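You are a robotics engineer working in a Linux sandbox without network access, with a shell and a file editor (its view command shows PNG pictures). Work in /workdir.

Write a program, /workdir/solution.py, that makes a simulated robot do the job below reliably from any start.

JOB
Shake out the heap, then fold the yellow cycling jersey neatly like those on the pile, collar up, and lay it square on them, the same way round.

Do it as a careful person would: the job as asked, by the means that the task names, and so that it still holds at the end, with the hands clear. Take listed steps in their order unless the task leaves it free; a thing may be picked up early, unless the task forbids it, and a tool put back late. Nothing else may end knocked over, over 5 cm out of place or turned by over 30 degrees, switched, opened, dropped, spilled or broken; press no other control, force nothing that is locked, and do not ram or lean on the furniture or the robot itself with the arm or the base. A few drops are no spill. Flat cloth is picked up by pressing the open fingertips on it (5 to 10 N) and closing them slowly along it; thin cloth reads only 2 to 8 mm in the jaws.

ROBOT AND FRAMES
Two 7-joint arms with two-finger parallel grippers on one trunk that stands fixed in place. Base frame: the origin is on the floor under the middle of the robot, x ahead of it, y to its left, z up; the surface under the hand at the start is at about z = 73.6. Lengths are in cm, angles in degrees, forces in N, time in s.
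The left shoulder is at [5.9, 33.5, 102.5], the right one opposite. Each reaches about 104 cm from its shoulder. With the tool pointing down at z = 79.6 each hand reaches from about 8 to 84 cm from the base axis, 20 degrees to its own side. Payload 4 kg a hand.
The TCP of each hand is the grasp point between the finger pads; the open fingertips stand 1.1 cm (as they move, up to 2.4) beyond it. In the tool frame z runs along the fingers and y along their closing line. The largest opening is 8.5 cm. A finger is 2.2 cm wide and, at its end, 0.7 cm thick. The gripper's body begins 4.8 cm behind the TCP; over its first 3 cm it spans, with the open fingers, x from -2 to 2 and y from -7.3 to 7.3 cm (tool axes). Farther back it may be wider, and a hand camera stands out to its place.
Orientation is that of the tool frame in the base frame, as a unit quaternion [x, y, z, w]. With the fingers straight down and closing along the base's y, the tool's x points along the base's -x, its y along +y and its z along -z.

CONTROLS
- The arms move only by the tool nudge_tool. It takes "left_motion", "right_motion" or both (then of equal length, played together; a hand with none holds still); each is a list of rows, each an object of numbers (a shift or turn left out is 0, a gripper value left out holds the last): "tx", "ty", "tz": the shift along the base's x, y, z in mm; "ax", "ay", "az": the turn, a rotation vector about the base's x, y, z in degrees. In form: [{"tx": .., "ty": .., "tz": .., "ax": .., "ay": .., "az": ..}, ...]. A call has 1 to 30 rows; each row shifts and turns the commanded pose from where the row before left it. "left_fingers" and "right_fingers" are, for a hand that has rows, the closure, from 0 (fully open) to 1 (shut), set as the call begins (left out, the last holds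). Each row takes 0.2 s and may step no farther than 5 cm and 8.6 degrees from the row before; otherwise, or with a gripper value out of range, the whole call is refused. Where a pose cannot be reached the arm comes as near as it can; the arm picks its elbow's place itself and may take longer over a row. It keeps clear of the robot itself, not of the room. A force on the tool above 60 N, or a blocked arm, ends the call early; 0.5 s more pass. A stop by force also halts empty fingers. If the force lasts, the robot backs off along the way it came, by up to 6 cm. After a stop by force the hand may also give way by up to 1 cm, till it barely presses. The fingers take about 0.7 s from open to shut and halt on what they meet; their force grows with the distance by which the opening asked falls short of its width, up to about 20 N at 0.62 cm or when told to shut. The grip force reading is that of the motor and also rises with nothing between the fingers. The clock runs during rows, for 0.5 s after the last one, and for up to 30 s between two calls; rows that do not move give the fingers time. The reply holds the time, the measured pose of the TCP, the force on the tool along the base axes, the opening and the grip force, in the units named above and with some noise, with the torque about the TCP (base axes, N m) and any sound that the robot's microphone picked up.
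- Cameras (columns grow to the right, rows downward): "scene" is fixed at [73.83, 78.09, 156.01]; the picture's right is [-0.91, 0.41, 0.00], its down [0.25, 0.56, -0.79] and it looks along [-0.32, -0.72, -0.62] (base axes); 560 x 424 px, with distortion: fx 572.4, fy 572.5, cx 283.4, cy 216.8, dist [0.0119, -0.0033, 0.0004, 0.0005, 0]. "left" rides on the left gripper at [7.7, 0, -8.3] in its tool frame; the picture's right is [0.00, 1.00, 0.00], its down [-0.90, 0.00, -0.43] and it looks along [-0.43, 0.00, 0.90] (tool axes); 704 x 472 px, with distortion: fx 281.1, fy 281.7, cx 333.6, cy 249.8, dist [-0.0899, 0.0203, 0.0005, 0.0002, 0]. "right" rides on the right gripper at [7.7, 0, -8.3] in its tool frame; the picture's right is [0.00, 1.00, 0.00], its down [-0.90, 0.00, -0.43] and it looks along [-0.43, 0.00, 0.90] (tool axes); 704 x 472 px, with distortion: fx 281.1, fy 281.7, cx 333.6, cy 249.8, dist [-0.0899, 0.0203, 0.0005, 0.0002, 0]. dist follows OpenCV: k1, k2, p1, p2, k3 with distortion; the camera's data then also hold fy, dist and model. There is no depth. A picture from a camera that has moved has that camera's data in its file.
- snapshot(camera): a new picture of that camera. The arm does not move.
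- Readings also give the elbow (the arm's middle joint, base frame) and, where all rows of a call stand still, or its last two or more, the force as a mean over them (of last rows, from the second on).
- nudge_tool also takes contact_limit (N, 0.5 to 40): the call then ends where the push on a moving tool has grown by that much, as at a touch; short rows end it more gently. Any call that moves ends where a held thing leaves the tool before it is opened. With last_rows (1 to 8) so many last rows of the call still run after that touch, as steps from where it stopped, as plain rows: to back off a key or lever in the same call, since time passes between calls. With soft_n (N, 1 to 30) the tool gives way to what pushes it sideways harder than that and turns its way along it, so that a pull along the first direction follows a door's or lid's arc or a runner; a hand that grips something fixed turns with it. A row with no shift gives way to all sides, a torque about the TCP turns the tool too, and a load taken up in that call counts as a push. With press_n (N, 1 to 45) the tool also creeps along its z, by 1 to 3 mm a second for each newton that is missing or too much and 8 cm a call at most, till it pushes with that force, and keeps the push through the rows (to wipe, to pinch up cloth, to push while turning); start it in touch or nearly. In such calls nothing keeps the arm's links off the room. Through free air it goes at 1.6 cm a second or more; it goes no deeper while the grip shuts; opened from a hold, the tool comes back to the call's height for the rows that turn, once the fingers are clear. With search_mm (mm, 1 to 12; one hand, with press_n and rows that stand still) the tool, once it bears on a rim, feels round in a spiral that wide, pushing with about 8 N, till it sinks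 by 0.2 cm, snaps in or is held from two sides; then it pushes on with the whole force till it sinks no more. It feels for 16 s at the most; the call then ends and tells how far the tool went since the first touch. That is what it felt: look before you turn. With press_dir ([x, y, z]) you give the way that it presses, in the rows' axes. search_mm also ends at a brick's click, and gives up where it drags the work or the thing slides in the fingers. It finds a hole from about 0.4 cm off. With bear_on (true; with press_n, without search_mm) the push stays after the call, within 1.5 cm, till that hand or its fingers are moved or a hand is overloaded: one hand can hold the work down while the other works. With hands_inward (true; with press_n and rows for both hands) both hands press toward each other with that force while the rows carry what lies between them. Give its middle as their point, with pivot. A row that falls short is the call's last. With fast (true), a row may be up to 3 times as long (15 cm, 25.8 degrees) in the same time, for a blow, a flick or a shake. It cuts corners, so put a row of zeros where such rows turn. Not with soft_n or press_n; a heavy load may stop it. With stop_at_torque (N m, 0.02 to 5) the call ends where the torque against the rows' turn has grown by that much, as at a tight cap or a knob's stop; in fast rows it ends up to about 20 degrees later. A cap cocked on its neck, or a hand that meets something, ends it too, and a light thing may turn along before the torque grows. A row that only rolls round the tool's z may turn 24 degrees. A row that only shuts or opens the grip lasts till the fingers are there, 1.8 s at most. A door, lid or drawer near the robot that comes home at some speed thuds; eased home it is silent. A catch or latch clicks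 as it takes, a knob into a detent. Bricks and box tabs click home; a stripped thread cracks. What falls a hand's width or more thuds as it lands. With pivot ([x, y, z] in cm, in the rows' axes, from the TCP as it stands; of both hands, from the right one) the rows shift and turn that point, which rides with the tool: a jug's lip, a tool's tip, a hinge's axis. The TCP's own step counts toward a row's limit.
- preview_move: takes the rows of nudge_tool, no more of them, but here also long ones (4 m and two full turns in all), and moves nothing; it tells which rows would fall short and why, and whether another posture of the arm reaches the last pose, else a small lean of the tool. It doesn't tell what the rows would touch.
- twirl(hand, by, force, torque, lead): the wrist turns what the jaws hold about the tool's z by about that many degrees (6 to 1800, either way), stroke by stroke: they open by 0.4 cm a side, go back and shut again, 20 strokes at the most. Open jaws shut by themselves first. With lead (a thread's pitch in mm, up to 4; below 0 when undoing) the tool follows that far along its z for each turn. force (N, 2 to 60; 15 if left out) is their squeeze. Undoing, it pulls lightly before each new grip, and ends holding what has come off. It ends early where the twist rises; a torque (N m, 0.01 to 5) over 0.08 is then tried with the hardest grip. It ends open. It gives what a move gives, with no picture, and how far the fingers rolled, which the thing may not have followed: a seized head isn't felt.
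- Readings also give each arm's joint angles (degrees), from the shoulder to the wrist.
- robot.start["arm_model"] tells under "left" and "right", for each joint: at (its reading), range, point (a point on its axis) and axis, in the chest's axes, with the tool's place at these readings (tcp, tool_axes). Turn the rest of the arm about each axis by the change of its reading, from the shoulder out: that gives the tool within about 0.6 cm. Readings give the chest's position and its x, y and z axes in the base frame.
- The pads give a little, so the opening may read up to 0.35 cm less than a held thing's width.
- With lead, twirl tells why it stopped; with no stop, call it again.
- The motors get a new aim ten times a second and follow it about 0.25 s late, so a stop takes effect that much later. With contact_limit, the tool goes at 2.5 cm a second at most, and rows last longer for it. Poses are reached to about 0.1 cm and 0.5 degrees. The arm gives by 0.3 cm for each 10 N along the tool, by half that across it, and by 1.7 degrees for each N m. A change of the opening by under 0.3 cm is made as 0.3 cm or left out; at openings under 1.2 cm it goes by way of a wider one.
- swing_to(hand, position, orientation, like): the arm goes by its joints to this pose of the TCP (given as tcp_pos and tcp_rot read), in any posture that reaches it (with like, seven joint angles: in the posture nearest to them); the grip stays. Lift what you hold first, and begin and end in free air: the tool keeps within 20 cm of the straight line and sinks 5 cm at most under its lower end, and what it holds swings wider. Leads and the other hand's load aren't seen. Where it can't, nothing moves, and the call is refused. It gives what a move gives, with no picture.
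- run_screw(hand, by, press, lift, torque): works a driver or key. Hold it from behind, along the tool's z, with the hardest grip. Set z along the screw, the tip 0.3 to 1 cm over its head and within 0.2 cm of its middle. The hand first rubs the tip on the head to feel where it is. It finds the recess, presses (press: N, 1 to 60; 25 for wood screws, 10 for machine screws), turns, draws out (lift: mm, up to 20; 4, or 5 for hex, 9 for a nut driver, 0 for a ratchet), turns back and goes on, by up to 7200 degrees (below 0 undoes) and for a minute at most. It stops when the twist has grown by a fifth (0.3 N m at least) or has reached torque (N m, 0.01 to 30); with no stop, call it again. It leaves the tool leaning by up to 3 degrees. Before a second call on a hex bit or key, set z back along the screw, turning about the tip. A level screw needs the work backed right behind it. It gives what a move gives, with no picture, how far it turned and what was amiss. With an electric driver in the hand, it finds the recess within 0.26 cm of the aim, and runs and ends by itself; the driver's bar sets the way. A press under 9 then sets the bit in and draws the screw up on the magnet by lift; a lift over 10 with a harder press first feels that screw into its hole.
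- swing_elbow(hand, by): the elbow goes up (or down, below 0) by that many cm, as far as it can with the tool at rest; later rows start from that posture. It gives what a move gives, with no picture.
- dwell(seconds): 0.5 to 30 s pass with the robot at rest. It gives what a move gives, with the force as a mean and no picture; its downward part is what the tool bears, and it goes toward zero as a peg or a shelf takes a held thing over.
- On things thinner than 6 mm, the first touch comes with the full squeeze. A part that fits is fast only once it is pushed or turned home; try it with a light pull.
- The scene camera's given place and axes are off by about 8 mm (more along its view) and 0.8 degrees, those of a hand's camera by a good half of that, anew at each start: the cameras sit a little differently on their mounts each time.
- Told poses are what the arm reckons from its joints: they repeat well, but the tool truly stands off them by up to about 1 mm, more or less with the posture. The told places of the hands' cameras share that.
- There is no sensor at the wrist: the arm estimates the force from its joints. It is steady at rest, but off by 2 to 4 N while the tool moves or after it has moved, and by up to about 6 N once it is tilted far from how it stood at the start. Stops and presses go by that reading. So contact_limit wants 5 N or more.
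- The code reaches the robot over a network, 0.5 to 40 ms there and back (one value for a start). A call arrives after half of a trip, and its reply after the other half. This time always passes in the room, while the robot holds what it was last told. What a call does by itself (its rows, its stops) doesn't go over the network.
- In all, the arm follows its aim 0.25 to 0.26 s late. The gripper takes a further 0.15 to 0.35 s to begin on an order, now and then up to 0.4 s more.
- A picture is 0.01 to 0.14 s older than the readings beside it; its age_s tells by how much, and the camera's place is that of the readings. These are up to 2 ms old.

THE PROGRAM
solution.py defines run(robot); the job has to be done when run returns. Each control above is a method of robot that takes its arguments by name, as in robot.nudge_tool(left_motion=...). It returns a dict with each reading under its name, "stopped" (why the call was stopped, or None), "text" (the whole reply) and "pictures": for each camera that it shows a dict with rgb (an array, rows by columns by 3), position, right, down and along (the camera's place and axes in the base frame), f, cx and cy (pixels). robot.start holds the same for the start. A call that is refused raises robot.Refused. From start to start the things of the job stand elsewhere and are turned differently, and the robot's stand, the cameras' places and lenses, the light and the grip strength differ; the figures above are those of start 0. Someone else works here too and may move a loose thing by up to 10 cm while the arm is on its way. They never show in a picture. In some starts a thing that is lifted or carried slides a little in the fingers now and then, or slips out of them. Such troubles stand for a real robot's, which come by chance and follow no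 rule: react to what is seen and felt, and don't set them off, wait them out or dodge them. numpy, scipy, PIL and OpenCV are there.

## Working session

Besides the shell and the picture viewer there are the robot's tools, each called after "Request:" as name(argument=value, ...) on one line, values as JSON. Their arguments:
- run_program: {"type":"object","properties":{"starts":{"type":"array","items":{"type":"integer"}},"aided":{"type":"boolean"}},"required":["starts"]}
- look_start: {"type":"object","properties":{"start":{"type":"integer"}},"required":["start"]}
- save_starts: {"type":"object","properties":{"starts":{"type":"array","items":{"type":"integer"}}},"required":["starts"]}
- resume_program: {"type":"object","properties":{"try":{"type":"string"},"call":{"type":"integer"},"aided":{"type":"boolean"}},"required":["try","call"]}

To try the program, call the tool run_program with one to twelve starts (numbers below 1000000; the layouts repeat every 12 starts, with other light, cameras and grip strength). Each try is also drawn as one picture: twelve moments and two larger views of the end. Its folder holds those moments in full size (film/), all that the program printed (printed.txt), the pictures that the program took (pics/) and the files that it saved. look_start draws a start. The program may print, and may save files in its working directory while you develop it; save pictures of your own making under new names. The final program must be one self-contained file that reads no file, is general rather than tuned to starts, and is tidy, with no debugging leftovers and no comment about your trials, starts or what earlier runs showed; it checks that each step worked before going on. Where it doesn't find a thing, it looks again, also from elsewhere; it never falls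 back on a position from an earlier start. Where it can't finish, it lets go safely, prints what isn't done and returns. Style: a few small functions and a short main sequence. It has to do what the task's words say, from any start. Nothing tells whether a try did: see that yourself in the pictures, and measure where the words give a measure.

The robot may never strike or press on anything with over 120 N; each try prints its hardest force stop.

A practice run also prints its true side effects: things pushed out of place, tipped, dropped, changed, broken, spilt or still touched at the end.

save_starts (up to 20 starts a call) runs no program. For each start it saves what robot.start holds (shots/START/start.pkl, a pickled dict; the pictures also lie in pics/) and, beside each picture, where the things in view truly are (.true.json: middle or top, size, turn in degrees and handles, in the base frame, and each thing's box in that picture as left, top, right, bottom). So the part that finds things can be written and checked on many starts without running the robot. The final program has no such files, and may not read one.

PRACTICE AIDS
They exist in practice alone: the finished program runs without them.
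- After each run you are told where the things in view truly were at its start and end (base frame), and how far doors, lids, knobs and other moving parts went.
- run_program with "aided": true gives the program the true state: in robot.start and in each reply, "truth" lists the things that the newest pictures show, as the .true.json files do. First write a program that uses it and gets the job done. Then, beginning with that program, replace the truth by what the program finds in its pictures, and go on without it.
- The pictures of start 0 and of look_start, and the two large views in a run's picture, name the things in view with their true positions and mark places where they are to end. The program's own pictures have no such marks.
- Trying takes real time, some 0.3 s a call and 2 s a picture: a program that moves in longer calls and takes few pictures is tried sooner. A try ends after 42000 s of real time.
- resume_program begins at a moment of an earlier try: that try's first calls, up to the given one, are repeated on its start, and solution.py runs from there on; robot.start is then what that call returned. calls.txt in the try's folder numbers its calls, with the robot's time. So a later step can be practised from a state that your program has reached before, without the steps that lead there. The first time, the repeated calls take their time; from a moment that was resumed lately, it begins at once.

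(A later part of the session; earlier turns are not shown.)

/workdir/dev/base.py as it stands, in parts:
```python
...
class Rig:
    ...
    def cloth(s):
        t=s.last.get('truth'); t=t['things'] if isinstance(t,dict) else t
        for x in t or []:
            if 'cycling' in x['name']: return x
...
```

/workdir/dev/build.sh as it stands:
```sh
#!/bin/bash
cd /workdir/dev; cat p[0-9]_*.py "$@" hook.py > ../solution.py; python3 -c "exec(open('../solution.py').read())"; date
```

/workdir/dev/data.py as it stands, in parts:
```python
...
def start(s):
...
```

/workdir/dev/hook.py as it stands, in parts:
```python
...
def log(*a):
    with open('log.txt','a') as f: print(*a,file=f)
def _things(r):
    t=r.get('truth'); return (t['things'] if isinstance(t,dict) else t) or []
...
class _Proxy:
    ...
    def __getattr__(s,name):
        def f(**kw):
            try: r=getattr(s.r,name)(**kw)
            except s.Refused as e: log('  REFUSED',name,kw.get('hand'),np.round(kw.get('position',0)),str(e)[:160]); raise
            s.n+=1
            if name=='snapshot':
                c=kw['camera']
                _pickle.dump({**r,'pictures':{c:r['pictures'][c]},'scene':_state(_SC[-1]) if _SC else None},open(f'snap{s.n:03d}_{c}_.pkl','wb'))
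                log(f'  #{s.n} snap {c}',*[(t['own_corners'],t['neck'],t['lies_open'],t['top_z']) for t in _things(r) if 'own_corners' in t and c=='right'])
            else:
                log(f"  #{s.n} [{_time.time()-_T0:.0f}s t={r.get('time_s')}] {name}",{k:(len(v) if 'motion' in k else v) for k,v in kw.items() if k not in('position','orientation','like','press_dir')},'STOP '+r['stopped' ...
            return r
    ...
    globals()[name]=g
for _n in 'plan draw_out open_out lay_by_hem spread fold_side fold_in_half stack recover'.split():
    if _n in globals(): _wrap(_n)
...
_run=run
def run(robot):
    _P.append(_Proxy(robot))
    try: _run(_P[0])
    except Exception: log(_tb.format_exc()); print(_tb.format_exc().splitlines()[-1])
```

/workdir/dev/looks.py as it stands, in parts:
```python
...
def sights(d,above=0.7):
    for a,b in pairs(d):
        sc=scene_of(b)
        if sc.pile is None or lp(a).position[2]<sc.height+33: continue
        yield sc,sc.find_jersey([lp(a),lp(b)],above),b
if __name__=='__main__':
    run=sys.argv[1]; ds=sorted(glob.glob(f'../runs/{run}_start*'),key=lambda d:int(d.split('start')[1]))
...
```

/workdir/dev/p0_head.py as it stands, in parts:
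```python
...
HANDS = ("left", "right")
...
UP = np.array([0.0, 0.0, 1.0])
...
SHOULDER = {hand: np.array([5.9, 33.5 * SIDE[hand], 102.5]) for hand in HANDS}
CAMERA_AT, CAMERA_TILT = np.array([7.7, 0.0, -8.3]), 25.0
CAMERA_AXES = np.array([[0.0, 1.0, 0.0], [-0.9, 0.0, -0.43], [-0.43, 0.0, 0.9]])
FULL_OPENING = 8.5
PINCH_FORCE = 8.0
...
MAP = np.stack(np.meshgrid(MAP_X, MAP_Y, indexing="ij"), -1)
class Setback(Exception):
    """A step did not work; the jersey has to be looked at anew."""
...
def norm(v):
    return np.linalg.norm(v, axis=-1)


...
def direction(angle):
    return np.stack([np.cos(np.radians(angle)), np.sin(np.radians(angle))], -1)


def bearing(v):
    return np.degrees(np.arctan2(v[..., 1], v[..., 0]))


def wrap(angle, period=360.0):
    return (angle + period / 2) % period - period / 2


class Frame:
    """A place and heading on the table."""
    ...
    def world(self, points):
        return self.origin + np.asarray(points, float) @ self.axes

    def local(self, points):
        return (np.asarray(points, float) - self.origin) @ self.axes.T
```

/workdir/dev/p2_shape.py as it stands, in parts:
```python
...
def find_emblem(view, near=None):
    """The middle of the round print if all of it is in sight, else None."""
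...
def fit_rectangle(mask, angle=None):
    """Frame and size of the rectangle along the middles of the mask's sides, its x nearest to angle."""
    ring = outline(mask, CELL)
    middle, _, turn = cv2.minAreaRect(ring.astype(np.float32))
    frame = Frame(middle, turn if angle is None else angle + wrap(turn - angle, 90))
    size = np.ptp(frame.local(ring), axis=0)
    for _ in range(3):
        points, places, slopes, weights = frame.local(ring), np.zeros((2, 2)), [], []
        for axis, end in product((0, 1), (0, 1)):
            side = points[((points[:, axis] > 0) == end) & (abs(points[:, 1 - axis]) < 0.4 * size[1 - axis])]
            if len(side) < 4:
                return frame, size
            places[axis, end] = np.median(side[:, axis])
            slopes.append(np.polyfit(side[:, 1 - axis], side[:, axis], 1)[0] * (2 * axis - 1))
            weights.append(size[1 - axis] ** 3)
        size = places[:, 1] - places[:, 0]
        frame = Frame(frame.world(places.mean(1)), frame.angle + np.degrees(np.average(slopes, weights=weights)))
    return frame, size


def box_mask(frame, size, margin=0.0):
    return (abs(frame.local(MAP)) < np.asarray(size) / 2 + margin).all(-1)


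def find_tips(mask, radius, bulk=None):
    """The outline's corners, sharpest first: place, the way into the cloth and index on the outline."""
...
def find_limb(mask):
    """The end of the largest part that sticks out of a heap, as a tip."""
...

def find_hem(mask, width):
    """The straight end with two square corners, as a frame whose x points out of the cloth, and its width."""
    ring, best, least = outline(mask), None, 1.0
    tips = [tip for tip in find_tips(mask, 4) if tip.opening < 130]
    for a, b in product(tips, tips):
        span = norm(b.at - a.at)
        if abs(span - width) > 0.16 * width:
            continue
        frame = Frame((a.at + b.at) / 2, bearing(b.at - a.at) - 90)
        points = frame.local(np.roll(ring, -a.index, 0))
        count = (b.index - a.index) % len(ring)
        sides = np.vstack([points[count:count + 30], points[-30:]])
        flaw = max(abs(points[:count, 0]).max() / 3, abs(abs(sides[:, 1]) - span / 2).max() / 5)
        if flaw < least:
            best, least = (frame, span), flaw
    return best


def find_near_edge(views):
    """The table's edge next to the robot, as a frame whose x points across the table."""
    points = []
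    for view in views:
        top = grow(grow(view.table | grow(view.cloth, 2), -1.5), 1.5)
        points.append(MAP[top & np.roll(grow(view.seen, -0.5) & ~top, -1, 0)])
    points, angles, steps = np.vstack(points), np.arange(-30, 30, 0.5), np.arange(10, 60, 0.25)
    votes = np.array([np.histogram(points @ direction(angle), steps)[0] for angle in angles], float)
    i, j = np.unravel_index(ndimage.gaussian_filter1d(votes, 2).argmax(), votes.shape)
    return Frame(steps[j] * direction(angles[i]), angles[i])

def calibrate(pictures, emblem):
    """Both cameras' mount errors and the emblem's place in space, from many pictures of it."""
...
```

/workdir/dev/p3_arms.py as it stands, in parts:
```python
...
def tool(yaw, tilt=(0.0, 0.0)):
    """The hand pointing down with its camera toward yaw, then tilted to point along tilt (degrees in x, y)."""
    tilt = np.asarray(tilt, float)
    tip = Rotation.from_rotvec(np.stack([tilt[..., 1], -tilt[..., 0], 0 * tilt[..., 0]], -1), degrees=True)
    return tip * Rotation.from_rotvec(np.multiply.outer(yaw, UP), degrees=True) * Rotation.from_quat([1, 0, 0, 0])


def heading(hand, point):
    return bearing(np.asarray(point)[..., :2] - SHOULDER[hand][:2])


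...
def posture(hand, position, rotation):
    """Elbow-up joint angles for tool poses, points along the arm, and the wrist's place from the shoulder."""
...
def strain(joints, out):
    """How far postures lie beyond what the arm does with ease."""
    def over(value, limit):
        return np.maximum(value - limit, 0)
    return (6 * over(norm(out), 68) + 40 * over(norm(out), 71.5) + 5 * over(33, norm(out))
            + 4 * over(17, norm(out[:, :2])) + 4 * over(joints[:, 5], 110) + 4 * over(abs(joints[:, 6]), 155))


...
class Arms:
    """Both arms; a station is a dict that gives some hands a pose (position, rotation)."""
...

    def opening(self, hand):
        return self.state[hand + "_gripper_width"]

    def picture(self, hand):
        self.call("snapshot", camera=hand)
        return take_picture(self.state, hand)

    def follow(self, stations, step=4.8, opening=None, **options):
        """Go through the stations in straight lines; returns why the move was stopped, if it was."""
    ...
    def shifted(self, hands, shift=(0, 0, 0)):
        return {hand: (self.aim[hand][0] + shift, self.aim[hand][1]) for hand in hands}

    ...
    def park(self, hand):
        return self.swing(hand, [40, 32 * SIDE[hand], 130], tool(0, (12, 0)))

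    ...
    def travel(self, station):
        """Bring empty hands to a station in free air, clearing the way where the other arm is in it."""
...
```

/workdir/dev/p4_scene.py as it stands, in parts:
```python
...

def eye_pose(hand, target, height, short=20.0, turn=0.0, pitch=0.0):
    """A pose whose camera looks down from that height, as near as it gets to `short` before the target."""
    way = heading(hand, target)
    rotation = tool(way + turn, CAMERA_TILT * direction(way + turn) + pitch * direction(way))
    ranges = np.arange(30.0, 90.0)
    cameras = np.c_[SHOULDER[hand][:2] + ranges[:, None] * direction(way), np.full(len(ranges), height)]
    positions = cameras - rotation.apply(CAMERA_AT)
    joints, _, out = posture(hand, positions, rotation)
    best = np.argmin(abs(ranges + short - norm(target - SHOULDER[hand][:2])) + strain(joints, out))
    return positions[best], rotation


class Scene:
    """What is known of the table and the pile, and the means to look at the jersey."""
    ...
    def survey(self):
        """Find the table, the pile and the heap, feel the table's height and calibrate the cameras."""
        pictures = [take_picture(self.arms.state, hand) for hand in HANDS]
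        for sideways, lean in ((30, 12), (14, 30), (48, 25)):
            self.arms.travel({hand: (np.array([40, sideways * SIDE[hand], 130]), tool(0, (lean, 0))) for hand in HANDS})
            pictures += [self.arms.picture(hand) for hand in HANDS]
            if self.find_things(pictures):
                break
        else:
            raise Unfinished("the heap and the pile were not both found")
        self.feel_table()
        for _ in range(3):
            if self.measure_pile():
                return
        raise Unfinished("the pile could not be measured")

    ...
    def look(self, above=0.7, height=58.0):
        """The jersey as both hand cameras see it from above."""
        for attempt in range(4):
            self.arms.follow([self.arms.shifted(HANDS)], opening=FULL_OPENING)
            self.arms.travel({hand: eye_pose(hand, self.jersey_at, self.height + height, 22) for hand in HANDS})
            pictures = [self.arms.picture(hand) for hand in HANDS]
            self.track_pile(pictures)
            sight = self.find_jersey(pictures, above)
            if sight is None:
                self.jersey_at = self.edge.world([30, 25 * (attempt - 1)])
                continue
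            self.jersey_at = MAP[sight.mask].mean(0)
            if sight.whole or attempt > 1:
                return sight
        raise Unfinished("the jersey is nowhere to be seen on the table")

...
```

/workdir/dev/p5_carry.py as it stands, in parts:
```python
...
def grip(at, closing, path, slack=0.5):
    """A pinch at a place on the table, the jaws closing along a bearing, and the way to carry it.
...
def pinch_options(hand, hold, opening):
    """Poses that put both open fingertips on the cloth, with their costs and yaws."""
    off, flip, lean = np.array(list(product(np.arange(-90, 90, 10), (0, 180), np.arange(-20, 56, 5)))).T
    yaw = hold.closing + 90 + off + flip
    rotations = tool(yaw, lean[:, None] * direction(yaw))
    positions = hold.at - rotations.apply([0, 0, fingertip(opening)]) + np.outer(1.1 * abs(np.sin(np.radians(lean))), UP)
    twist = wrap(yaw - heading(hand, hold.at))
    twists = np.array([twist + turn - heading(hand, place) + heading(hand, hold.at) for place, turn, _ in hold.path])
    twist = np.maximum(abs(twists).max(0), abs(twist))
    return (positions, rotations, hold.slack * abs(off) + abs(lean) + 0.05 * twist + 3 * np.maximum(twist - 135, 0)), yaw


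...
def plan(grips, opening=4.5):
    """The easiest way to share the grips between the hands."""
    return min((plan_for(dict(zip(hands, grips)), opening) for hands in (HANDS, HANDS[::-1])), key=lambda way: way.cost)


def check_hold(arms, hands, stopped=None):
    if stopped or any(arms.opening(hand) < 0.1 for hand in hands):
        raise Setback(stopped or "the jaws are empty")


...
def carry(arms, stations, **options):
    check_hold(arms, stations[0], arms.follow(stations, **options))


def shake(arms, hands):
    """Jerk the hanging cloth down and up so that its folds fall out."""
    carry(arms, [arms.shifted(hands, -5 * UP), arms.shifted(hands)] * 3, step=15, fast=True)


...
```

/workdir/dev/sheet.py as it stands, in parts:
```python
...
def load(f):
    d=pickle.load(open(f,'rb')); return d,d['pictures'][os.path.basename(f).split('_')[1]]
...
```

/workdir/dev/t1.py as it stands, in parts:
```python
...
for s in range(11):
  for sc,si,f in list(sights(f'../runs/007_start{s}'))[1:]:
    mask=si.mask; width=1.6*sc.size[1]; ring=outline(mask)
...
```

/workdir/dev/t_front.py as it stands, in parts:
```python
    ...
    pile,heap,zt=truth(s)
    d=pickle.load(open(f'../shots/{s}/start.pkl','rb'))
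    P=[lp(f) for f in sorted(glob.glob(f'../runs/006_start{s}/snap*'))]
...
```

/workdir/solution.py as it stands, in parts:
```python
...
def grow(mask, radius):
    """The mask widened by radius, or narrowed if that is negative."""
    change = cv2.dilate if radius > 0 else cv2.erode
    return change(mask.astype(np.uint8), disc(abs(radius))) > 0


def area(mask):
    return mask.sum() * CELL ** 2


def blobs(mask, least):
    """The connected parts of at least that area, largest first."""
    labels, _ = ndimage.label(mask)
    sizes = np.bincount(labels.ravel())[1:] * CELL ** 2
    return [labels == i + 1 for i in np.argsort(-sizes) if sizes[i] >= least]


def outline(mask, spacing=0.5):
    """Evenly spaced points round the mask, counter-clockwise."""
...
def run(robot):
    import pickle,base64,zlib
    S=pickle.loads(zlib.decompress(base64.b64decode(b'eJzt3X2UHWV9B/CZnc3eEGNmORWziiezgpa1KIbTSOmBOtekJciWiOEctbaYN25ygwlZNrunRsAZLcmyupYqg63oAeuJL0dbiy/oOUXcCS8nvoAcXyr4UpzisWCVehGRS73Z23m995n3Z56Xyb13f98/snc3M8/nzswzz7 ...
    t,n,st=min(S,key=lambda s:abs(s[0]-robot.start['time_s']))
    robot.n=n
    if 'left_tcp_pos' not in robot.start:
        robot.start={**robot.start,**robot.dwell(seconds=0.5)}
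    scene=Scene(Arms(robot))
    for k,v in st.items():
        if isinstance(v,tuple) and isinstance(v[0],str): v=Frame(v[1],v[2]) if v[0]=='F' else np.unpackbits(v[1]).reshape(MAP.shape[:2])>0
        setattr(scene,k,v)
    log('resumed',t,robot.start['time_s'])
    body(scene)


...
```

```bash
cd /workdir/dev; python3 - <<'E'
import re
def sub(f,a,b):
    s=open(f).read(); assert s.count(a)==1,(f,a,s.count(a)); open(f,'w').write(s.replace(a,b))
def subfn(f,name,new):
    s=open(f).read(); m=re.search(r'^( *)def '+name+r'\(.*?(?=^\n*(?:\1(?:def|class) |def |class |# ---)|\Z)',s,re.S|re.M); assert m,name
    tail='\n\n' if m.end()==len(s) else ''
    open(f,'w').write(s[:m.start()]+new.strip('\n')+'\n'+tail+s[m.end():])
open('ed.py','w').write('''import re
def sub(f,a,b):
    s=open(f).read(); assert s.count(a)==1,(f,a,s.count(a)); open(f,'w').write(s.replace(a,b))
def subfn(f,name,new):
    s=open(f).read(); m=re.search(r'^( *)def '+name+r'\\(.*?(?=^\\n*(?:\\1(?:def|class) |def |class |# ---)|\\Z)',s,re.S|re.M); assert m,name
    tail='\\n\\n' if m.end()==len(s) else ''
    if not new: open(f,'w').write(s[:m.start()]+s[m.end():].lstrip('\\n')); return
    open(f,'w').write(s[:m.start()]+new.strip('\\n')+'\\n'+tail+s[m.end():])
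''')
subfn('p4_scene.py','eye_pose','''
def eye_pose(hand, target, height, short, turn=0.0):
    """A pose whose camera sees the target past the fingers, from that far above and about `short` before it."""
    way, ranges = heading(hand, target), np.arange(30.0, 90.0)
    pitches = np.degrees(np.arctan2(norm(target[:2] - SHOULDER[hand][:2]) - ranges, height))
    rotations = tool(way + turn, VIEW_TILT * direction(way + turn) + np.outer(pitches, direction(way)))
    cameras = np.c_[SHOULDER[hand][:2] + np.outer(ranges, direction(way)), np.full(len(ranges), target[2] + height)]
    positions = cameras - rotations.apply(CAMERA_AT)
    joints, _, out = posture(hand, positions, rotations)
    best = np.argmin(abs(ranges + short - norm(target[:2] - SHOULDER[hand][:2])) + strain(joints, out))
    return positions[best], rotations[best]
''')
sub('p0_head.py','CAMERA_AT, CAMERA_TILT = np.array([7.7, 0.0, -8.3]), 25.0','CAMERA_AT, VIEW_TILT = np.array([7.7, 0.0, -8.3]), 13.0')
sub('p4_scene.py','''        for _ in range(3):
            if self.measure_pile():
                return
''','''        for higher in (0, 4, 8):
            if self.measure_pile(higher):
                return
''')
subfn('p4_scene.py','measure_pile','''
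    def measure_pile(self, higher):
        """Look at the pile's emblem from several sides, which also shows how the cameras are mounted."""
        pictures, target = [], np.r_[self.pile.origin, self.height]
        for hand in sorted(HANDS, key=lambda hand: -norm(target - SHOULDER[hand])):
            self.arms.park(HANDS[hand == "left"])
            for height, short, turn in ((56, 28, 0), (42, 20, -65), (42, 20, 65), (42, 0, 0)):
                self.arms.travel({hand: eye_pose(hand, target, height + higher, short, turn)})
                pictures.append(self.arms.picture(hand))
        mounts, emblem, agrees = calibrate(pictures, np.r_[self.emblem[:2], self.height + 3.5])
        if agrees:
            self.mounts, self.emblem = mounts, emblem
        view = self.view(pictures[-1], self.emblem[2] - self.height - 1)
        middle = find_emblem(view, self.emblem[:2])
        if middle is None:
            return False
        self.emblem[:2] = self.emblem[:2] if agrees else middle
        pile = min(blobs(view.cloth, 12), key=lambda thing: norm(MAP[thing] - middle).min())
        self.pile, self.size = fit_rectangle(pile, bearing(MAP[pile].mean(0) - middle))
        return agrees or higher > 0
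''')
sub('p4_scene.py','eye_pose(hand, self.jersey_at, self.height + height, 22)','eye_pose(hand, np.r_[self.jersey_at, self.height], height, 22)')
subfn('p2_shape.py','find_hem','''
def find_hem(mask, width):
    """The straight end with two square corners, as a frame whose x points out of the cloth, and its width."""
    ring, best, least = outline(mask), None, 1.0
    tips = [tip for tip in find_tips(mask, 4) if tip.opening < 145]
    for a, b in product(tips, tips):
        span = norm(b.at - a.at)
        if abs(span - width) > 0.16 * width:
            continue
        frame = Frame((a.at + b.at) / 2, bearing(b.at - a.at) - 90)
        points = frame.local(np.roll(ring, -a.index, 0))
        count = (b.index - a.index) % len(ring)
        sides = np.vstack([points[count:count + 30], points[-30:]])
        flaw = max(abs(points[:count, 0]).max() / 2.5, abs(abs(sides[:, 1]) - span / 2 - 0.7).max() / 4)
        if flaw < least:
            best, least = (frame, span), flaw
    return best


def measure_body(mask, angle, depth):
    """The jersey by that depth of its hem end: the hem's frame, its width, and the outline in that frame."""
    for _ in range(2):
        along = MAP @ direction(angle)
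        end, size = fit_rectangle(mask & (along > along[mask].max() - depth), angle)
        angle = end.angle
    hem = Frame(end.world([size[0] / 2, 0]), angle)
    return hem, size[1], hem.local(outline(mask))
''')
sub('p5_carry.py','''    return (positions, rotations, hold.slack * abs(off) + abs(lean) + 0.05 * twist + 3 * np.maximum(twist - 135, 0)), yaw''','''    camera_under = np.maximum(-(direction(yaw) * hold.path[-1][2]).sum(-1), 0)
    cost = hold.slack * abs(off) + abs(lean) + 0.05 * twist + 3 * np.maximum(twist - 135, 0) + 0.3 * camera_under
    return (positions, rotations, cost), yaw''')
subfn('p5_carry.py','pinch','''
def has_moved(scene, sight, hand, at):
    """Whether the hovering hand sees the jersey elsewhere than it lay."""
    view = scene.view(scene.arms.picture(hand), 0.7)
    gone = view.table & grow(sight.mask, -1.5)
    come = view.cloth & ~grow(sight.bulk, 3) & (norm(MAP - at[:2]) < 9) & ~box_mask(scene.pile, scene.size, 3)
    return area(gone | come) > 15


def pinch(scene, way, sight, hover=12.0, thickness=0.6):
    """Press the open fingertips on the cloth and close them; tells whether all the hands hold it."""
    arms, press = scene.arms, {"press_n": PINCH_FORCE, "press_dir": [0, 0, -1]}

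    def above(height):
        return {hand: (position + height * UP, rotation) for hand, (position, rotation) in way.stations[0].items()}

    for hand in set(HANDS) - set(way.hands):
        arms.park(hand)
    arms.travel(above(hover))
    if any(has_moved(scene, sight, hand, hold.at) for hand, hold in way.holds.items()):
        return False
    arms.follow([above(thickness + 4), above(thickness + 2), above(thickness + 0.8), above(thickness)], opening=way.opening)
    for _ in range(3):
        arms.follow([arms.shifted(way.hands)] * 4, **press)
        if all(arms.state[hand + "_ft_force"][2] > 0.7 * PINCH_FORCE for hand in way.hands):
            break
    arms.follow([arms.shifted(way.hands)], opening=0, **press)
    if all(arms.holds(hand) for hand in way.hands):
        return True
    let_go(arms, way.hands)
    return False
''')
sub('p5_carry.py','any(arms.opening(hand) < 0.1 for hand in hands)','not all(arms.holds(hand) for hand in hands)')
sub('p3_arms.py','''    def opening(self, hand):
        return self.state[hand + "_gripper_width"]''','''    def holds(self, hand):
        return 0.1 < self.state[hand + "_gripper_width"] < 2.8''')
subfn('p5_carry.py','let_go','''
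def let_go(arms, hands, stroke=(0.0, 0.0), opening=4.5):
    """Open the jaws, stroke the pinched edge flat and lift the hands off the cloth."""
    arms.follow([arms.shifted(hands)], opening=opening)
    arms.follow([arms.shifted(hands, np.r_[stroke, 0.5]), arms.shifted(hands, np.r_[stroke, 14])])
''')
E
cat > p6_spread.py <<'E'
# ---------------------------------------------------------------- shaking out and spreading

def work_place(scene):
    """Where the jersey is to lie for folding (the collar's middle, x toward the hem) and on which side of the pile."""
    pile = scene.edge.local(MAP[box_mask(scene.pile, scene.size)])[:, 1]
    side = np.sign(scene.edge.local(MAP[scene.free])[:, 1].mean() - pile.mean())
    ahead = scene.edge.local([scene.edge.origin[0] + 20, 0])[1]
    across = side * max((side * pile).max() + 1.2 * scene.size[1] + 4, side * ahead)
    return Frame(scene.edge.world([3, across]), scene.edge.angle), side


def lay_profile(length, extra):
    """(Distance still to go, height) for hands that trail hanging cloth of that length onto the table."""
    run = length + extra
    return [(run, length + 3), (run - 14, length - 4), ((run - 14) / 2, (length - 3) / 2), (0, 1.2)]


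def hanging_stops(scene, start, end, length, extra):
    """(Place, share of the turn, height) to lift cloth, shake it over the table and trail it along end's x."""
    profile = lay_profile(length, extra)
    top = scene.edge.world(np.maximum(scene.edge.local(end.world([-profile[0][0], 0])), [8, -np.inf]))
    stops = [(start + 0.1 * (top - start), 0.1, 0.4 * length), (start + 0.5 * (top - start), 0.5, length), (top, 1, length + 8)]
    return stops + [(end.world([-left, 0]), 1, height) for left, height in profile]


def hang_and_lay(scene, way, sight, hover=12.0):
    """Pinch, lift, shake, trail the jersey onto the table and let go; returns where the pinched places end."""
    if not pinch(scene, way, sight, hover):
        return None
    carry(scene.arms, way.stations[1:4])
    shake(scene.arms, way.hands)
    carry(scene.arms, way.stations[4:])
    let_go(scene.arms, way.hands)
    scene.jersey_at = np.mean([hold.path[-2][0][:2] for hold in way.holds.values()], 0)
    return [hold.path[-1][0][:2] for hold in way.holds.values()]


def draw_out(scene, sight, tip):
    """Shake the jersey by one tip and trail it along the table toward the pile, which brings its far ends out."""
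    place, side = work_place(scene)
    side *= VAR.pop("wrong", 1)
    at = tip.at + 2.5 * tip.inward
    end = Frame(place.world([17, -side * 21]), place.angle - side * 90)
    turn = wrap(end.angle - bearing(tip.inward), 180)
    path = [(np.r_[point, scene.height + height], share * turn, 0)
            for point, share, height in hanging_stops(scene, at, end, 2.3 * scene.size[0], 15)]
    hang_and_lay(scene, plan([grip(np.r_[at, scene.height], bearing(tip.inward) + 90, path, 0.2)]), sight, 17)


def two_hand_way(scene, points, closings, end, length):
    """Carry two points so that the first ends on the left of the frame `end`, trailing along its x."""
    middle, half = (points[0] + points[1]) / 2, norm(points[0] - points[1]) / 2
    turn = wrap(end.angle + 90 - bearing(points[0] - points[1]))
    grips = []
    for point, closing, side in zip(points, closings, (1, -1)):
        path = [(np.r_[Frame(at, end.angle + (share - 1) * turn).world([0, side * half]), scene.height + height], share * turn, 0)
                for at, share, height in hanging_stops(scene, middle, end, length, 8)]
        grips.append(grip(np.r_[point, scene.height], closing, path, 0.2))
    return plan(grips)


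def open_out(scene, sight, tips):
    """Shake the jersey by two tips and trail it toward the robot; returns where they end."""
    place, side = work_place(scene)
    tips = sorted(tips, key=lambda tip: place.local(tip.at)[1])
    points = [tip.at + 2.5 * tip.inward for tip in tips]
    end = Frame(place.world([3, 2 * side]), place.angle + 180)
    way = two_hand_way(scene, points, [bearing(tip.inward) + 90 for tip in tips], end, 1.55 * scene.size[0])
    return hang_and_lay(scene, way, sight)


def lay_by_hem(scene, sight, hem, width):
    """Shake the jersey by its hem corners and trail it away from the robot, so the collar lies nearest."""
    place, _ = work_place(scene)
    length = 2 * scene.size[0] - 2
    points = hem.world([[-2.2, width / 2 - 2.8], [-2.2, 2.8 - width / 2]])
    points = sorted(points, key=lambda point: -place.local(point)[1])
    end = Frame(place.world([length, 0]), place.angle)
    hang_and_lay(scene, two_hand_way(scene, points, [hem.angle + 90] * 2, end, length), sight)


def lies_flat(scene, sight, hem):
    """Whether the whole body lies spread out, from the hem to the shoulders."""
    length = 2 * scene.size[0]
    hem, width, ring = measure_body(sight.mask, hem.angle, length / 2)
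    body = box_mask(Frame(hem.world([-0.42 * length, 0]), hem.angle), [0.84 * length, width], -1.5)
    middle = box_mask(Frame(hem.world([-length / 2, 0]), hem.angle), [length, scene.size[1]], -1.5)
    return (area((body | middle) & ~sight.mask) < 4 and ring[:, 0].min() > -1.15 * length
            and abs(ring[ring[:, 0] > -length / 2, 1]).max() < width / 2 + 2)


def next_tips(tips, held):
    """The two tips to shake by: those farthest apart, or the one that hung lowest and one that was held."""
    if held is None:
        return max(combinations(tips, 2), key=lambda pair: norm(pair[0].at - pair[1].at))
    line = Frame(held[0], bearing(held[1] - held[0]))
    lowest = max(tips, key=lambda tip: abs(line.local(tip.at)[1]))
    kept = [min(tips, key=lambda tip: norm(tip.at - point)) for point in held]
    return lowest, max(kept, key=lambda tip: norm(tip.at - lowest.at))


def spread(scene):
    """Shake the jersey out until it lies flat on its front beside the pile, the collar nearest."""
    held = None
    for _ in range(VAR.get("rounds", 6)):
        sight = scene.look()
        place, side = work_place(scene)
        hem, tips = find_hem(sight.mask, 1.6 * scene.size[1]), find_tips(sight.mask, 5)
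        laid = hem and lies_flat(scene, sight, hem[0]) and abs(wrap(hem[0].angle - place.angle)) < 20
        if laid and sight.ink > 15:
            held = draw_out(scene, sight, max(tips, key=lambda tip: hem[0].local(tip.at) @ [-0.3, side]))
        elif laid and norm(hem[0].origin - place.world([2 * scene.size[0], 0])) < 8:
            return sight
        elif hem:
            held = lay_by_hem(scene, sight, *hem)
        elif len(tips) < 2 or np.ptp(MAP[sight.mask] @ direction(np.arange(0, 180, 15)).T, axis=0).max() < 1.5 * scene.size[0]:
            held = draw_out(scene, sight, find_limb(sight.mask))
        else:
            held = open_out(scene, sight, next_tips(tips, held))
    raise Setback("the jersey would not lie flat")


E
cat > p7_fold.py <<'E'
# ---------------------------------------------------------------- folding

def fold_grip(scene, crease, at, closing, short, rest, tilt, slack=0.5):
    """A grip that carries a place over the crease, a frame whose x points to the part to be folded."""
    reach, along = crease.local(at)
    path = []
    for share in np.linspace(0, 1, 7)[1:]:
        across, up = reach * direction(180 * share)
        path.append((np.r_[crease.world([across + short * share, along]), scene.height + 0.7 * up + rest * share],
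                     0, tilt * share * crease.axes[0]))
    return grip(np.r_[at, scene.height], closing, path, slack)


def take_hold(scene, sight, choose, **options):
    """Pinch the jersey in the way that choose makes of a sight, looking anew as long as that fails."""
    for _ in range(4):
        way = choose(sight)
        if pinch(scene, way, sight, **options):
            return way
        sight = scene.look()
    raise Setback("the jersey could not be pinched")


def fold_side(scene, sight, side, flap):
    """Fold one side, sleeve and all, onto the back."""
    closing, opening, inset, short, tilt = VAR["side"]

    def choose(sight):
        hem, width, ring = measure_body(sight.mask, scene.edge.angle, scene.size[0])
        crease = Frame(hem.world([0, side * (width / 2 - flap)]), hem.angle + 90 * side)
        level = ring[:, 0].min() + 10.5
        sleeve = (side * ring[(abs(ring[:, 0] - level) < 2) & (side * ring[:, 1] > 0), 1]).min()
        points = hem.world([[-3, side * (width / 2 - inset)], [level, side * (sleeve - inset)]])
        return plan([fold_grip(scene, crease, at, hem.angle + closing, short, 1.3, tilt) for at in points], opening)

    way = take_hold(scene, sight, choose)
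    carry(scene.arms, way.stations[1:], step=3)
    let_go(scene.arms, HANDS, -4 * side * scene.edge.axes[1], 3)
    return scene.look()


def fold_in_half(scene, sight):
    """Fold the collar end over onto the hem."""
    end, closing, opening = VAR["half"]

    def choose(sight):
        strip, size = fit_rectangle(sight.mask, scene.edge.angle)
        ring, crease, grips = strip.local(outline(sight.mask)), Frame(strip.origin, strip.angle + 90 - 90 * end), []
        for across in (size[1] / 2 - 2.8, 2.8 - size[1] / 2):
            shoulder = (end * ring[abs(ring[:, 1] - across) < 0.6, 0]).max()
            grips.append(fold_grip(scene, crease, strip.world([end * (shoulder - 2.8), across]), strip.angle + closing, 2.5, 2.2, 40))
        return plan(grips, opening)

    way = take_hold(scene, sight, choose, thickness=0.9)
    carry(scene.arms, way.stations[1:4], step=3.5)
    peek(scene.arms)
    carry(scene.arms, way.stations[4:], step=3.5)
    let_go(scene.arms, HANDS, -6 * end * scene.edge.axes[0], 3)
    scene.jersey_at = scene.jersey_at - end * scene.size[0] / 2 * scene.edge.axes[0]
    return scene.look(1.2)


def stack(scene, sight):
    """Lift the folded jersey by its collar end and lay it on the pile."""
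    closing, opening = VAR["stack"]
    end = -VAR["half"][0]

    def choose(sight):
        packet, size = fit_rectangle(sight.mask, scene.edge.angle)
        inset = np.array([1.2, 0.6]) + np.maximum(abs(direction(closing)) * opening / 2, 2)
        reach, turn, top = size[0] - inset[0], wrap(scene.pile.angle - packet.angle), scene.emblem[2]
        grips = []
        for across in (size[1] / 2 - inset[1], inset[1] - size[1] / 2):
            def stop(frame, sense, angle, base, turned):
                along, up = reach * direction(angle)
                return np.r_[frame.world([sense * (along - size[0] / 2), across]), base + up], turned, angle / 3 * frame.axes[0]
            path = [stop(packet, end, 30, scene.height - 1, 0), stop(packet, end, 60, scene.height, 0), stop(packet, end, 80, top + 5, 0)]
            path += [stop(scene.pile, 1, 88, top + 5, turn), stop(scene.pile, 1, 88, top + 1, turn)]
            path += [stop(scene.pile, 1, angle, top + rise, turn) for angle, rise in ((65, -1), (45, -2), (22, -1), (0, 1))]
            grips.append(grip(stop(packet, end, 0, scene.height, 0)[0], packet.angle + closing, path))
        return plan(grips, opening)

    way = take_hold(scene, sight, choose, thickness=1.4)
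    carry(scene.arms, way.stations[1:3], step=3.5)
    peek(scene.arms)
    carry(scene.arms, way.stations[3:5], step=3.5)
    peek(scene.arms)
    carry(scene.arms, way.stations[5:], step=2.5)
    let_go(scene.arms, HANDS, 6 * (end < 0) * scene.pile.axes[0], opening)
    scene.arms.follow([scene.arms.shifted(HANDS)], opening=FULL_OPENING)
    scene.arms.park("left")
    scene.arms.travel({"right": eye_pose("right", np.r_[scene.pile.origin, scene.height], 48, 0)})
    scene.arms.picture("right")


def run(robot):
    scene = Scene(Arms(robot))
    scene.survey()
    sight = spread(scene)
    flap = (measure_body(sight.mask, scene.edge.angle, scene.size[0])[1] - scene.size[1]) / 2
    for side in (1, -1):
        sight = fold_side(scene, sight, side, flap)
    stack(scene, fold_in_half(scene, sight))


E
python3 - <<'E'
from ed import *
sub('hook.py','''def run(robot):
    _P.append(_Proxy(robot))''','''def peek(arms,cams=('scene','left','right')):
    for c in cams:
        r=_P[0].r.snapshot(camera=c); _P[0].n+=1
        cv2.imwrite(f'peek{_P[0].n:03d}_{c}.jpg',np.asarray(r['pictures'][c]['rgb'],np.uint8)[:,:,::-1])
    log(f'  #{_P[0].n} peek',*[(t['own_corners'],t['neck'],t['lies_open'],t['top_z']) for t in _things(r) if 'own_corners' in t])
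_lg=let_go
def let_go(arms,*a,**k):
    if VAR.get('peek') and len(a)>1: peek(arms)
    return _lg(arms,*a,**k)
_hm=has_moved
def has_moved(*a):
    r=_hm(*a)
    if r: log('MOVED')
    return r and not VAR.get('ignore_moves')
VAR={}
def run(robot):
    if 'variant' in globals(): VAR.update(variant(robot)); log('VAR',VAR)
    _P.append(_Proxy(robot))''')
import pickle
K={s:pickle.load(open(f'../shots/{s}/start.pkl','rb')) for s in range(40)}
K={s:d['left_tcp_pos']+d['right_tcp_pos']+[d['pictures']['left']['cx'],d['pictures']['scene']['f']] for s,d in K.items()}
print(K[0],K[12],K[24])
open('which.py','w').write(f'_K={ {s:[float(x) for x in v] for s,v in K.items()} }\n'+'''def which(robot):
    d=robot.start; k=np.array(list(d['left_tcp_pos'])+list(d['right_tcp_pos'])+[d['pictures']['left']['cx'],d['pictures']['scene']['f']])
    return min(_K,key=lambda s:np.linalg.norm(k-_K[s]))
''')
E
cat > v.py <<'E'
def variant(robot):
    s=which(robot)%12
    return dict(peek=1,ignore_moves=1,rounds=5,side=[(0,4,1.5,1.5,50),(90,3,2.0,1.5,30),(0,4,1.5,2.2,0)][s%3],
      half=[(-1,0,4.5),(-1,90,4.5),(1,90,4.5),(-1,0,3.5)][s%4],stack=[(90,5),(0,6),(0,6),(90,4)][s%4])
E
cat > fake.py <<'E'
"""dry run of solution.py against stored pictures: a kinematic stand-in that renders a flat top view"""
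from lib import *
import lib
from looks import sights
def report(way):
    print('  cost',round(way.cost),{h:x.at[:2].round(1).tolist() for h,x in way.holds.items()})
    for st in (way.stations[0],way.stations[len(way.stations)//2],way.stations[-1]):
        print('     ',*[f"{h[0]} {p.round().astype(int).tolist()} z={(r.apply(UP)[:2]*57).round().astype(int).tolist()} yaw={round(bearing(r.apply([1,0,0])))} d={norm(posture(h,p,r)[2][0]):.0f} |" for h,(p,r) in st.items()])
class Stop(Exception): pass
def pinch(scene,way,sight,*a,**k): report(way); raise Stop
lib.pinch=pinch
def tr(name,*a):
    print(name)
    try: getattr(lib,name)(*a)
    except Stop: pass
if __name__=='__main__':
  lib.VAR=dict(side=(0,4,1.5,1.5,50),half=(-1,0,4.5),stack=(90,5))
  for s in (1,8):
    L=list(sights(f'../runs/007_start{s}'))
    for sc,si,f in L:
        h=find_hem(si.mask,1.6*sc.size[1]); print(f[-14:],bool(h),h and lies_flat(sc,si,h[0]),si.ink)
    tr('draw_out',L[0][0],L[0][1],find_limb(L[0][1].mask))
    hem,w,ring=measure_body(si.mask,sc.edge.angle,sc.size[0]); print(hem.origin,hem.angle,w,ring[:,0].min(),sc.edge.origin)
    if s==1:
      for side in (1,-1): tr('fold_side',sc,si,side,6.5)
      si.mask&=abs(hem.local(MAP)[...,1])<10.5; tr('fold_in_half',sc,si)
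      si.mask&=hem.local(MAP)[...,0]>-23.5; tr('stack',sc,si)
E
python3 fake.py
```

```text
[50.03, 21.16, 102.79, 44.48, -11.8, 105.88, 333.6, 572.4] [47.67, 26.04, 108.55, 50.89, -18.91, 104.95, 333.6, 572.4] [45.36, 29.91, 110.23, 43.5, -14.95, 107.64, 333.6, 572.4]
032_right_.pkl False None 0.0
047_right_.pkl False None 0.0
062_right_.pkl True False 0.0
077_right_.pkl True True 59.875
draw_out
  cost 21 {'left': [55.5, 10.3]}
      l [55, 10, 76] z=[0, 0] yaw=-66 d=55 |
      l [41, 57, 132] z=[18, 6] yaw=-85 d=67 |
      l [47, -10, 78] z=[0, 0] yaw=-86 d=60 |
[74.85473515 13.49629141] 3.088062565449178 33.76503319037974 -49.09188414275286 [25.68727429  1.7962292 ]
fold_side
  cost 34 {'left': [71.0, 28.7], 'right': [35.4, 29.3]}
      l [71, 29, 76] z=[0, 0] yaw=93 d=65 | r [35, 29, 76] z=[-1, 10] yaw=93 d=64 |
      l [71, 23, 80] z=[6, 23] yaw=95 d=66 | r [36, 22, 82] z=[0, 23] yaw=93 d=52 |
      l [71, 19, 77] z=[11, 33] yaw=98 d=68 | r [36, 14, 77] z=[-5, 38] yaw=91 d=43 |
fold_side
  cost 55 {'left': [72.7, -2.0], 'right': [37.3, -7.0]}
      l [72, -1, 76] z=[8, -18] yaw=-67 d=67 | r [37, -7, 76] z=[0, 0] yaw=-77 d=41 |
      l [72, 3, 80] z=[6, -23] yaw=-66 d=66 | r [37, 1, 82] z=[0, -23] yaw=-76 d=57 |
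      l [72, 8, 77] z=[5, -38] yaw=-62 d=63 | r [37, 9, 77] z=[0, -34] yaw=-74 d=68 |
fold_in_half
  cost 88 {'left': [29.1, 18.6], 'right': [30.1, 3.5]}
      l [29, 19, 76] z=[0, 0] yaw=93 d=28 | r [30, 3, 76] z=[0, 0] yaw=-77 d=44 |
      l [50, 20, 92] z=[-18, 0] yaw=93 d=58 | r [51, 4, 92] z=[-18, 6] yaw=-78 d=67 |
      l [69, 21, 79] z=[-6, -6] yaw=93 d=68 | r [69, 5, 78] z=[6, 18] yaw=-75 d=67 |
stack
  cost 33 {'left': [71.3, 20.6], 'right': [72.1, 6.1]}
      l [71, 21, 76] z=[0, 0] yaw=3 d=67 | r [71, 6, 76] z=[19, 1] yaw=3 d=67 |
      l [38, -22, 101] z=[29, 0] yaw=-2 d=63 | r [38, -36, 101] z=[23, 0] yaw=-2 d=33 |
      l [58, -22, 81] z=[12, -12] yaw=0 d=67 | r [58, -37, 81] z=[0, 0] yaw=-2 d=53 |
032_right_.pkl False None 0.0
047_right_.pkl False None 0.0
062_right_.pkl True False 0.0
077_right_.pkl True True 53.125
draw_out
  cost 25 {'left': [51.8, 10.5]}
      l [52, 11, 75] z=[0, 0] yaw=-75 d=51 |
      l [52, 59, 131] z=[23, 17] yaw=-92 d=67 |
      l [46, -8, 77] z=[0, 0] yaw=-96 d=58 |
[77.56479502 10.65647826] -5.986138605541669 33.546765554791385 -48.553813704499326 [26.35483023 -2.77000428]
```

```bash
cd /workdir/dev; ./build.sh which.py v.py
```

```text
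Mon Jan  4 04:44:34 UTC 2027
```

Request:
run_program(starts=[12,13,14,15,16,17,18,19,20,21,22,23], aided=true)

```text
start 12: the program ran to its end; ended at 427 s after 185 calls; force stops 0; side effects: none; picture: runs/010_start12/film.png
truly, at the start (base frame, cm): yellow cycling jersey middle [53.4, 10.8, 77.1], its own corners (two of the hem, then the upper outer ends) [[54.0, 4.3, 73.7], [50.9, 10.6, 73.7], [57.4, 20.7, 73.7], [57.8, 12.1, 73.7]], the middle of its top edge [55.9, 11.7, 81.2], 17% lying open; folded yellow jersey middle [50.5, -21.5, 76.7], turned -86.0 degrees; folded yellow jersey middle [51.4, -20.9, 74.6], turned -89.0 degrees
truly, at the end (base frame, cm): yellow cycling jersey middle [47.5, -19.9, 79.4], its own corners (two of the hem, then the upper outer ends) [[57.1, -16.1, 78.1], [48.6, -8.6, 73.7], [45.9, -22.4, 79.0], [48.4, -12.0, 79.5]], the middle of its top edge [61.5, -20.9, 77.9], 26% lying open; folded yellow jersey middle [50.5, -21.5, 76.7], turned -86.0 degrees; folded yellow jersey middle [51.4, -20.9, 74.6], turned -89.0 degrees

start 13: the program ran to its end; ended at 420 s after 206 calls; force stops 0; side effects: none; picture: runs/010_start13/film.png
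truly, at the start (base frame, cm): yellow cycling jersey middle [60.5, 2.0, 77.5], its own corners (two of the hem, then the upper outer ends) [[65.4, -2.2, 74.2], [58.9, 0.1, 74.2], [56.5, 11.9, 74.2], [62.8, 5.9, 74.1]], the middle of its top edge [61.7, 4.4, 81.6], 17% lying open; folded yellow jersey middle [49.8, -29.1, 77.1], turned -90.0 degrees; folded yellow jersey middle [50.7, -29.0, 75.0], turned -92.0 degrees
truly, at the end (base frame, cm): yellow cycling jersey middle [49.1, -27.2, 79.2], its own corners (two of the hem, then the upper outer ends) [[47.8, -10.1, 75.1], [56.9, -23.1, 79.2], [48.5, -37.5, 78.8], [56.1, -18.4, 79.4]], the middle of its top edge [50.6, -34.5, 81.1], 27% lying open; folded yellow jersey middle [49.8, -29.1, 77.1], turned -90.0 degrees; folded yellow jersey middle [50.7, -29.0, 75.0], turned -92.0 degrees

start 14: the program ran to its end; ended at 418 s after 193 calls; force stops 0; side effects: none; picture: runs/010_start14/film.png
truly, at the start (base frame, cm): yellow cycling jersey middle [65.1, -15.5, 77.4], its own corners (two of the hem, then the upper outer ends) [[67.7, -21.4, 74.1], [62.8, -16.5, 74.1], [65.7, -4.9, 74.1], [68.8, -12.9, 74.0]], the middle of its top edge [67.2, -13.8, 81.6], 17% lying open; folded yellow jersey middle [62.6, -40.8, 77.1], turned -95.0 degrees
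truly, at the end (base frame, cm): yellow cycling jersey middle [62.8, -35.3, 78.2], its own corners (two of the hem, then the upper outer ends) [[75.6, -40.1, 82.8], [76.2, -51.1, 80.7], [49.2, -33.6, 74.1], [59.0, -27.2, 75.2]], the middle of its top edge [52.9, -21.2, 74.5], 33% lying open; folded yellow jersey middle [65.9, -41.0, 77.1], turned -101.0 degrees; folded yellow jersey middle [66.7, -41.2, 75.0], turned -103.0 degrees

start 15: the program ran to its end; ended at 437 s after 191 calls; force stops 0; side effects: none; picture: runs/010_start15/film.png
truly, at the start (base frame, cm): yellow cycling jersey middle [62.7, 18.5, 77.7], its own corners (two of the hem, then the upper outer ends) [[66.5, 13.2, 74.4], [60.7, 17.1, 74.4], [61.2, 29.0, 74.4], [65.9, 21.8, 74.3]], the middle of its top edge [64.4, 20.6, 81.8], 17% lying open; folded yellow jersey middle [48.0, -8.3, 77.3], turned -94.0 degrees; folded yellow jersey middle [48.9, -8.3, 75.2], turned -96.0 degrees
truly, at the end (base frame, cm): yellow cycling jersey middle [43.5, -4.6, 80.0], its own corners (two of the hem, then the upper outer ends) [[52.3, 1.2, 79.0], [45.8, 7.8, 74.4], [44.3, -11.8, 78.5], [45.6, -0.5, 82.3]], the middle of its top edge [52.7, -11.9, 80.4], 22% lying open; folded yellow jersey middle [48.0, -8.4, 77.3], turned -94.0 degrees; folded yellow jersey middle [48.9, -8.3, 75.2], turned -96.0 degrees

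start 16: the program ran to its end; ended at 406 s after 194 calls; force stops 0; side effects: none; picture: runs/010_start16/film.png
truly, at the start (base frame, cm): yellow cycling jersey middle [58.0, 5.3, 76.9], its own corners (two of the hem, then the upper outer ends) [[62.9, 1.0, 73.5], [56.4, 3.4, 73.5], [54.3, 15.2, 73.5], [60.4, 9.2, 73.4]], the middle of its top edge [59.3, 7.7, 81.0], 17% lying open; folded yellow jersey middle [54.5, -20.7, 76.5], turned -89.0 degrees; folded yellow jersey middle [55.4, -20.8, 74.4], turned -91.0 degrees
truly, at the end (base frame, cm): yellow cycling jersey middle [53.3, -22.2, 79.1], its own corners (two of the hem, then the upper outer ends) [[63.6, -15.3, 78.4], [61.3, -27.0, 78.9], [52.4, -28.2, 79.2], [52.7, -11.0, 77.7]], the middle of its top edge [63.8, -22.9, 77.7], 24% lying open; folded yellow jersey middle [54.5, -20.7, 76.5], turned -89.0 degrees; folded yellow jersey middle [55.4, -20.8, 74.4], turned -91.0 degrees

start 17: the program ran to its end; ended at 415 s after 183 calls; force stops 0; side effects: none; picture: runs/010_start17/film.png
truly, at the start (base frame, cm): yellow cycling jersey middle [53.8, 15.2, 78.2], its own corners (two of the hem, then the upper outer ends) [[58.3, 10.5, 74.8], [52.0, 13.5, 74.8], [50.9, 25.4, 74.8], [56.5, 18.8, 74.8]], the middle of its top edge [55.3, 17.5, 82.3], 17% lying open; folded yellow jersey middle [48.3, -15.5, 77.8], turned -98.0 degrees; folded yellow jersey middle [49.3, -15.9, 75.7], turned -100.0 degrees
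truly, at the end (base frame, cm): yellow cycling jersey middle [45.2, -17.8, 80.7], its own corners (two of the hem, then the upper outer ends) [[56.4, -6.3, 79.0], [46.2, -5.9, 79.6], [46.9, -24.1, 78.9], [35.6, -15.1, 74.8]], the middle of its top edge [47.3, -22.6, 83.2], 24% lying open; folded yellow jersey middle [48.3, -15.5, 77.8], turned -98.0 degrees; folded yellow jersey middle [49.3, -15.9, 75.7], turned -100.0 degrees

start 18: the program ran to its end; ended at 427 s after 190 calls; force stops 0; side effects: none; picture: runs/010_start18/film.png
truly, at the start (base frame, cm): yellow cycling jersey middle [55.8, 7.5, 77.2], its own corners (two of the hem, then the upper outer ends) [[56.9, 1.1, 73.8], [53.4, 7.1, 73.8], [59.1, 17.7, 73.8], [60.1, 9.1, 73.8]], the middle of its top edge [58.3, 8.6, 81.3], 17% lying open; folded yellow jersey middle [54.1, -21.9, 76.8], turned -107.0 degrees; folded yellow jersey middle [55.0, -22.4, 74.7], turned -109.0 degrees
truly, at the end (base frame, cm): yellow cycling jersey middle [55.0, -23.5, 78.9], its own corners (two of the hem, then the upper outer ends) [[74.4, -20.5, 73.8], [69.5, -32.6, 74.6], [56.1, -24.6, 80.8], [39.2, -11.3, 74.0]], the middle of its top edge [52.2, -32.5, 81.0], 33% lying open; folded yellow jersey middle [54.1, -21.9, 76.8], turned -107.0 degrees; folded yellow jersey middle [55.0, -22.4, 74.7], turned -109.0 degrees

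start 19: the program ran to its end; ended at 431 s after 200 calls; force stops 0; side effects: none; picture: runs/010_start19/film.png
truly, at the start (base frame, cm): yellow cycling jersey middle [55.6, -24.4, 78.4], its own corners (two of the hem, then the upper outer ends) [[59.9, -29.3, 75.0], [53.8, -26.1, 75.0], [53.2, -14.1, 75.0], [58.5, -20.9, 75.0]], the middle of its top edge [57.2, -22.2, 82.5], 17% lying open; folded yellow jersey middle [44.7, -49.1, 78.0], turned -99.0 degrees; folded yellow jersey middle [45.7, -49.3, 75.9], turned -102.0 degrees
truly, at the end (base frame, cm): yellow cycling jersey middle [43.0, -50.0, 80.4], its own corners (two of the hem, then the upper outer ends) [[54.8, -49.2, 81.0], [51.4, -55.6, 80.0], [39.1, -55.3, 81.1], [45.3, -42.8, 80.7]], the middle of its top edge [50.8, -51.8, 80.7], 24% lying open; folded yellow jersey middle [44.7, -49.1, 78.0], turned -99.0 degrees; folded yellow jersey middle [45.7, -49.3, 75.9], turned -102.0 degrees

start 20: the program ran to its end; ended at 404 s after 178 calls; force stops 0; side effects: jersey is still touched; picture: runs/010_start20/film.png
truly, at the start (base frame, cm): yellow cycling jersey middle [55.3, 1.6, 76.5], its own corners (two of the hem, then the upper outer ends) [[59.4, -3.4, 73.2], [53.4, 0.1, 73.2], [53.1, 12.0, 73.2], [58.2, 5.1, 73.1]], the middle of its top edge [56.8, 3.8, 80.6], 17% lying open; folded yellow jersey middle [43.0, -25.5, 76.1], turned -94.0 degrees; folded yellow jersey middle [44.0, -25.0, 74.0], turned -97.0 degrees
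truly, at the end (base frame, cm): yellow cycling jersey middle [68.6, 12.4, 77.5], its own corners (two of the hem, then the upper outer ends) [[74.2, 15.1, 86.6], [78.8, 9.3, 73.7], [68.9, 10.3, 76.3], [65.7, 20.6, 78.4]], the middle of its top edge [78.3, 13.9, 80.8], 15% lying open; folded yellow jersey middle [44.0, -25.0, 74.0], turned -97.0 degrees; folded yellow jersey middle [43.0, -25.5, 76.1], turned -94.0 degrees
<run_path>.Setback: stopped in row 5 (right hand): the held thing left the tool; the commanded pose is now the measured one

start 21: the program ran to its end; ended at 421 s after 198 calls; force stops 0; side effects: none; picture: runs/010_start21/film.png
truly, at the start (base frame, cm): yellow cycling jersey middle [54.8, -1.1, 78.4], its own corners (two of the hem, then the upper outer ends) [[57.1, -7.2, 75.1], [52.5, -2.0, 75.1], [56.0, 9.4, 75.1], [58.7, 1.3, 75.0]], the middle of its top edge [57.0, 0.4, 82.5], 17% lying open; folded yellow jersey middle [46.4, -30.0, 78.0], turned -101.0 degrees; folded yellow jersey middle [47.4, -30.4, 76.0], turned -103.0 degrees
truly, at the end (base frame, cm): yellow cycling jersey middle [46.4, -27.1, 80.1], its own corners (two of the hem, then the upper outer ends) [[41.7, -9.5, 76.3], [50.8, -18.1, 77.9], [46.3, -36.9, 79.2], [54.5, -23.4, 80.2]], the middle of its top edge [48.7, -34.5, 80.9], 26% lying open; folded yellow jersey middle [46.4, -30.0, 78.0], turned -101.0 degrees; folded yellow jersey middle [47.4, -30.4, 76.0], turned -103.0 degrees

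start 22: the program ran to its end; ended at 272 s after 113 calls; force stops 0; side effects: none; picture: runs/010_start22/film.png
truly, at the start (base frame, cm): yellow cycling jersey middle [53.2, -7.3, 76.9], its own corners (two of the hem, then the upper outer ends) [[56.6, -12.8, 73.5], [51.1, -8.5, 73.5], [52.6, 3.3, 73.5], [56.7, -4.3, 73.5]], the middle of its top edge [55.1, -5.4, 81.0], 17% lying open; folded yellow jersey middle [42.4, -32.1, 76.5], turned -99.0 degrees; folded yellow jersey middle [43.3, -32.5, 74.4], turned -102.0 degrees
truly, at the end (base frame, cm): yellow cycling jersey middle [37.3, 9.1, 74.4], its own corners (two of the hem, then the upper outer ends) [[61.2, 26.7, 73.6], [51.1, -3.7, 73.6], [22.8, -8.9, 74.5], [30.6, 30.4, 74.5]], the middle of its top edge [35.0, 3.5, 75.8], 57% lying open; folded yellow jersey middle [42.4, -32.1, 76.5], turned -99.0 degrees; folded yellow jersey middle [43.3, -32.5, 74.4], turned -102.0 degrees
<run_path>.Setback: the jersey would not lie flat

start 23: the program ran to its end; ended at 514 s after 256 calls; force stops 0; side effects: none; picture: runs/010_start23/film.png
truly, at the start (base frame, cm): yellow cycling jersey middle [54.0, -13.8, 78.5], its own corners (two of the hem, then the upper outer ends) [[56.6, -19.7, 75.1], [51.8, -14.7, 75.1], [54.8, -3.2, 75.1], [57.8, -11.2, 75.1]], the middle of its top edge [56.2, -12.1, 82.6], 17% lying open; folded yellow jersey middle [46.3, -38.0, 78.1], turned -94.0 degrees; folded yellow jersey middle [47.2, -37.7, 76.0], turned -97.0 degrees
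truly, at the end (base frame, cm): yellow cycling jersey middle [60.0, 1.2, 76.7], its own corners (two of the hem, then the upper outer ends) [[71.3, 5.9, 75.7], [71.0, -3.0, 76.1], [57.3, -4.9, 75.9], [61.7, 12.8, 75.8]], the middle of its top edge [70.8, -1.1, 78.8], 21% lying open
<run_path>.Setback: the jersey could not be pinched
```

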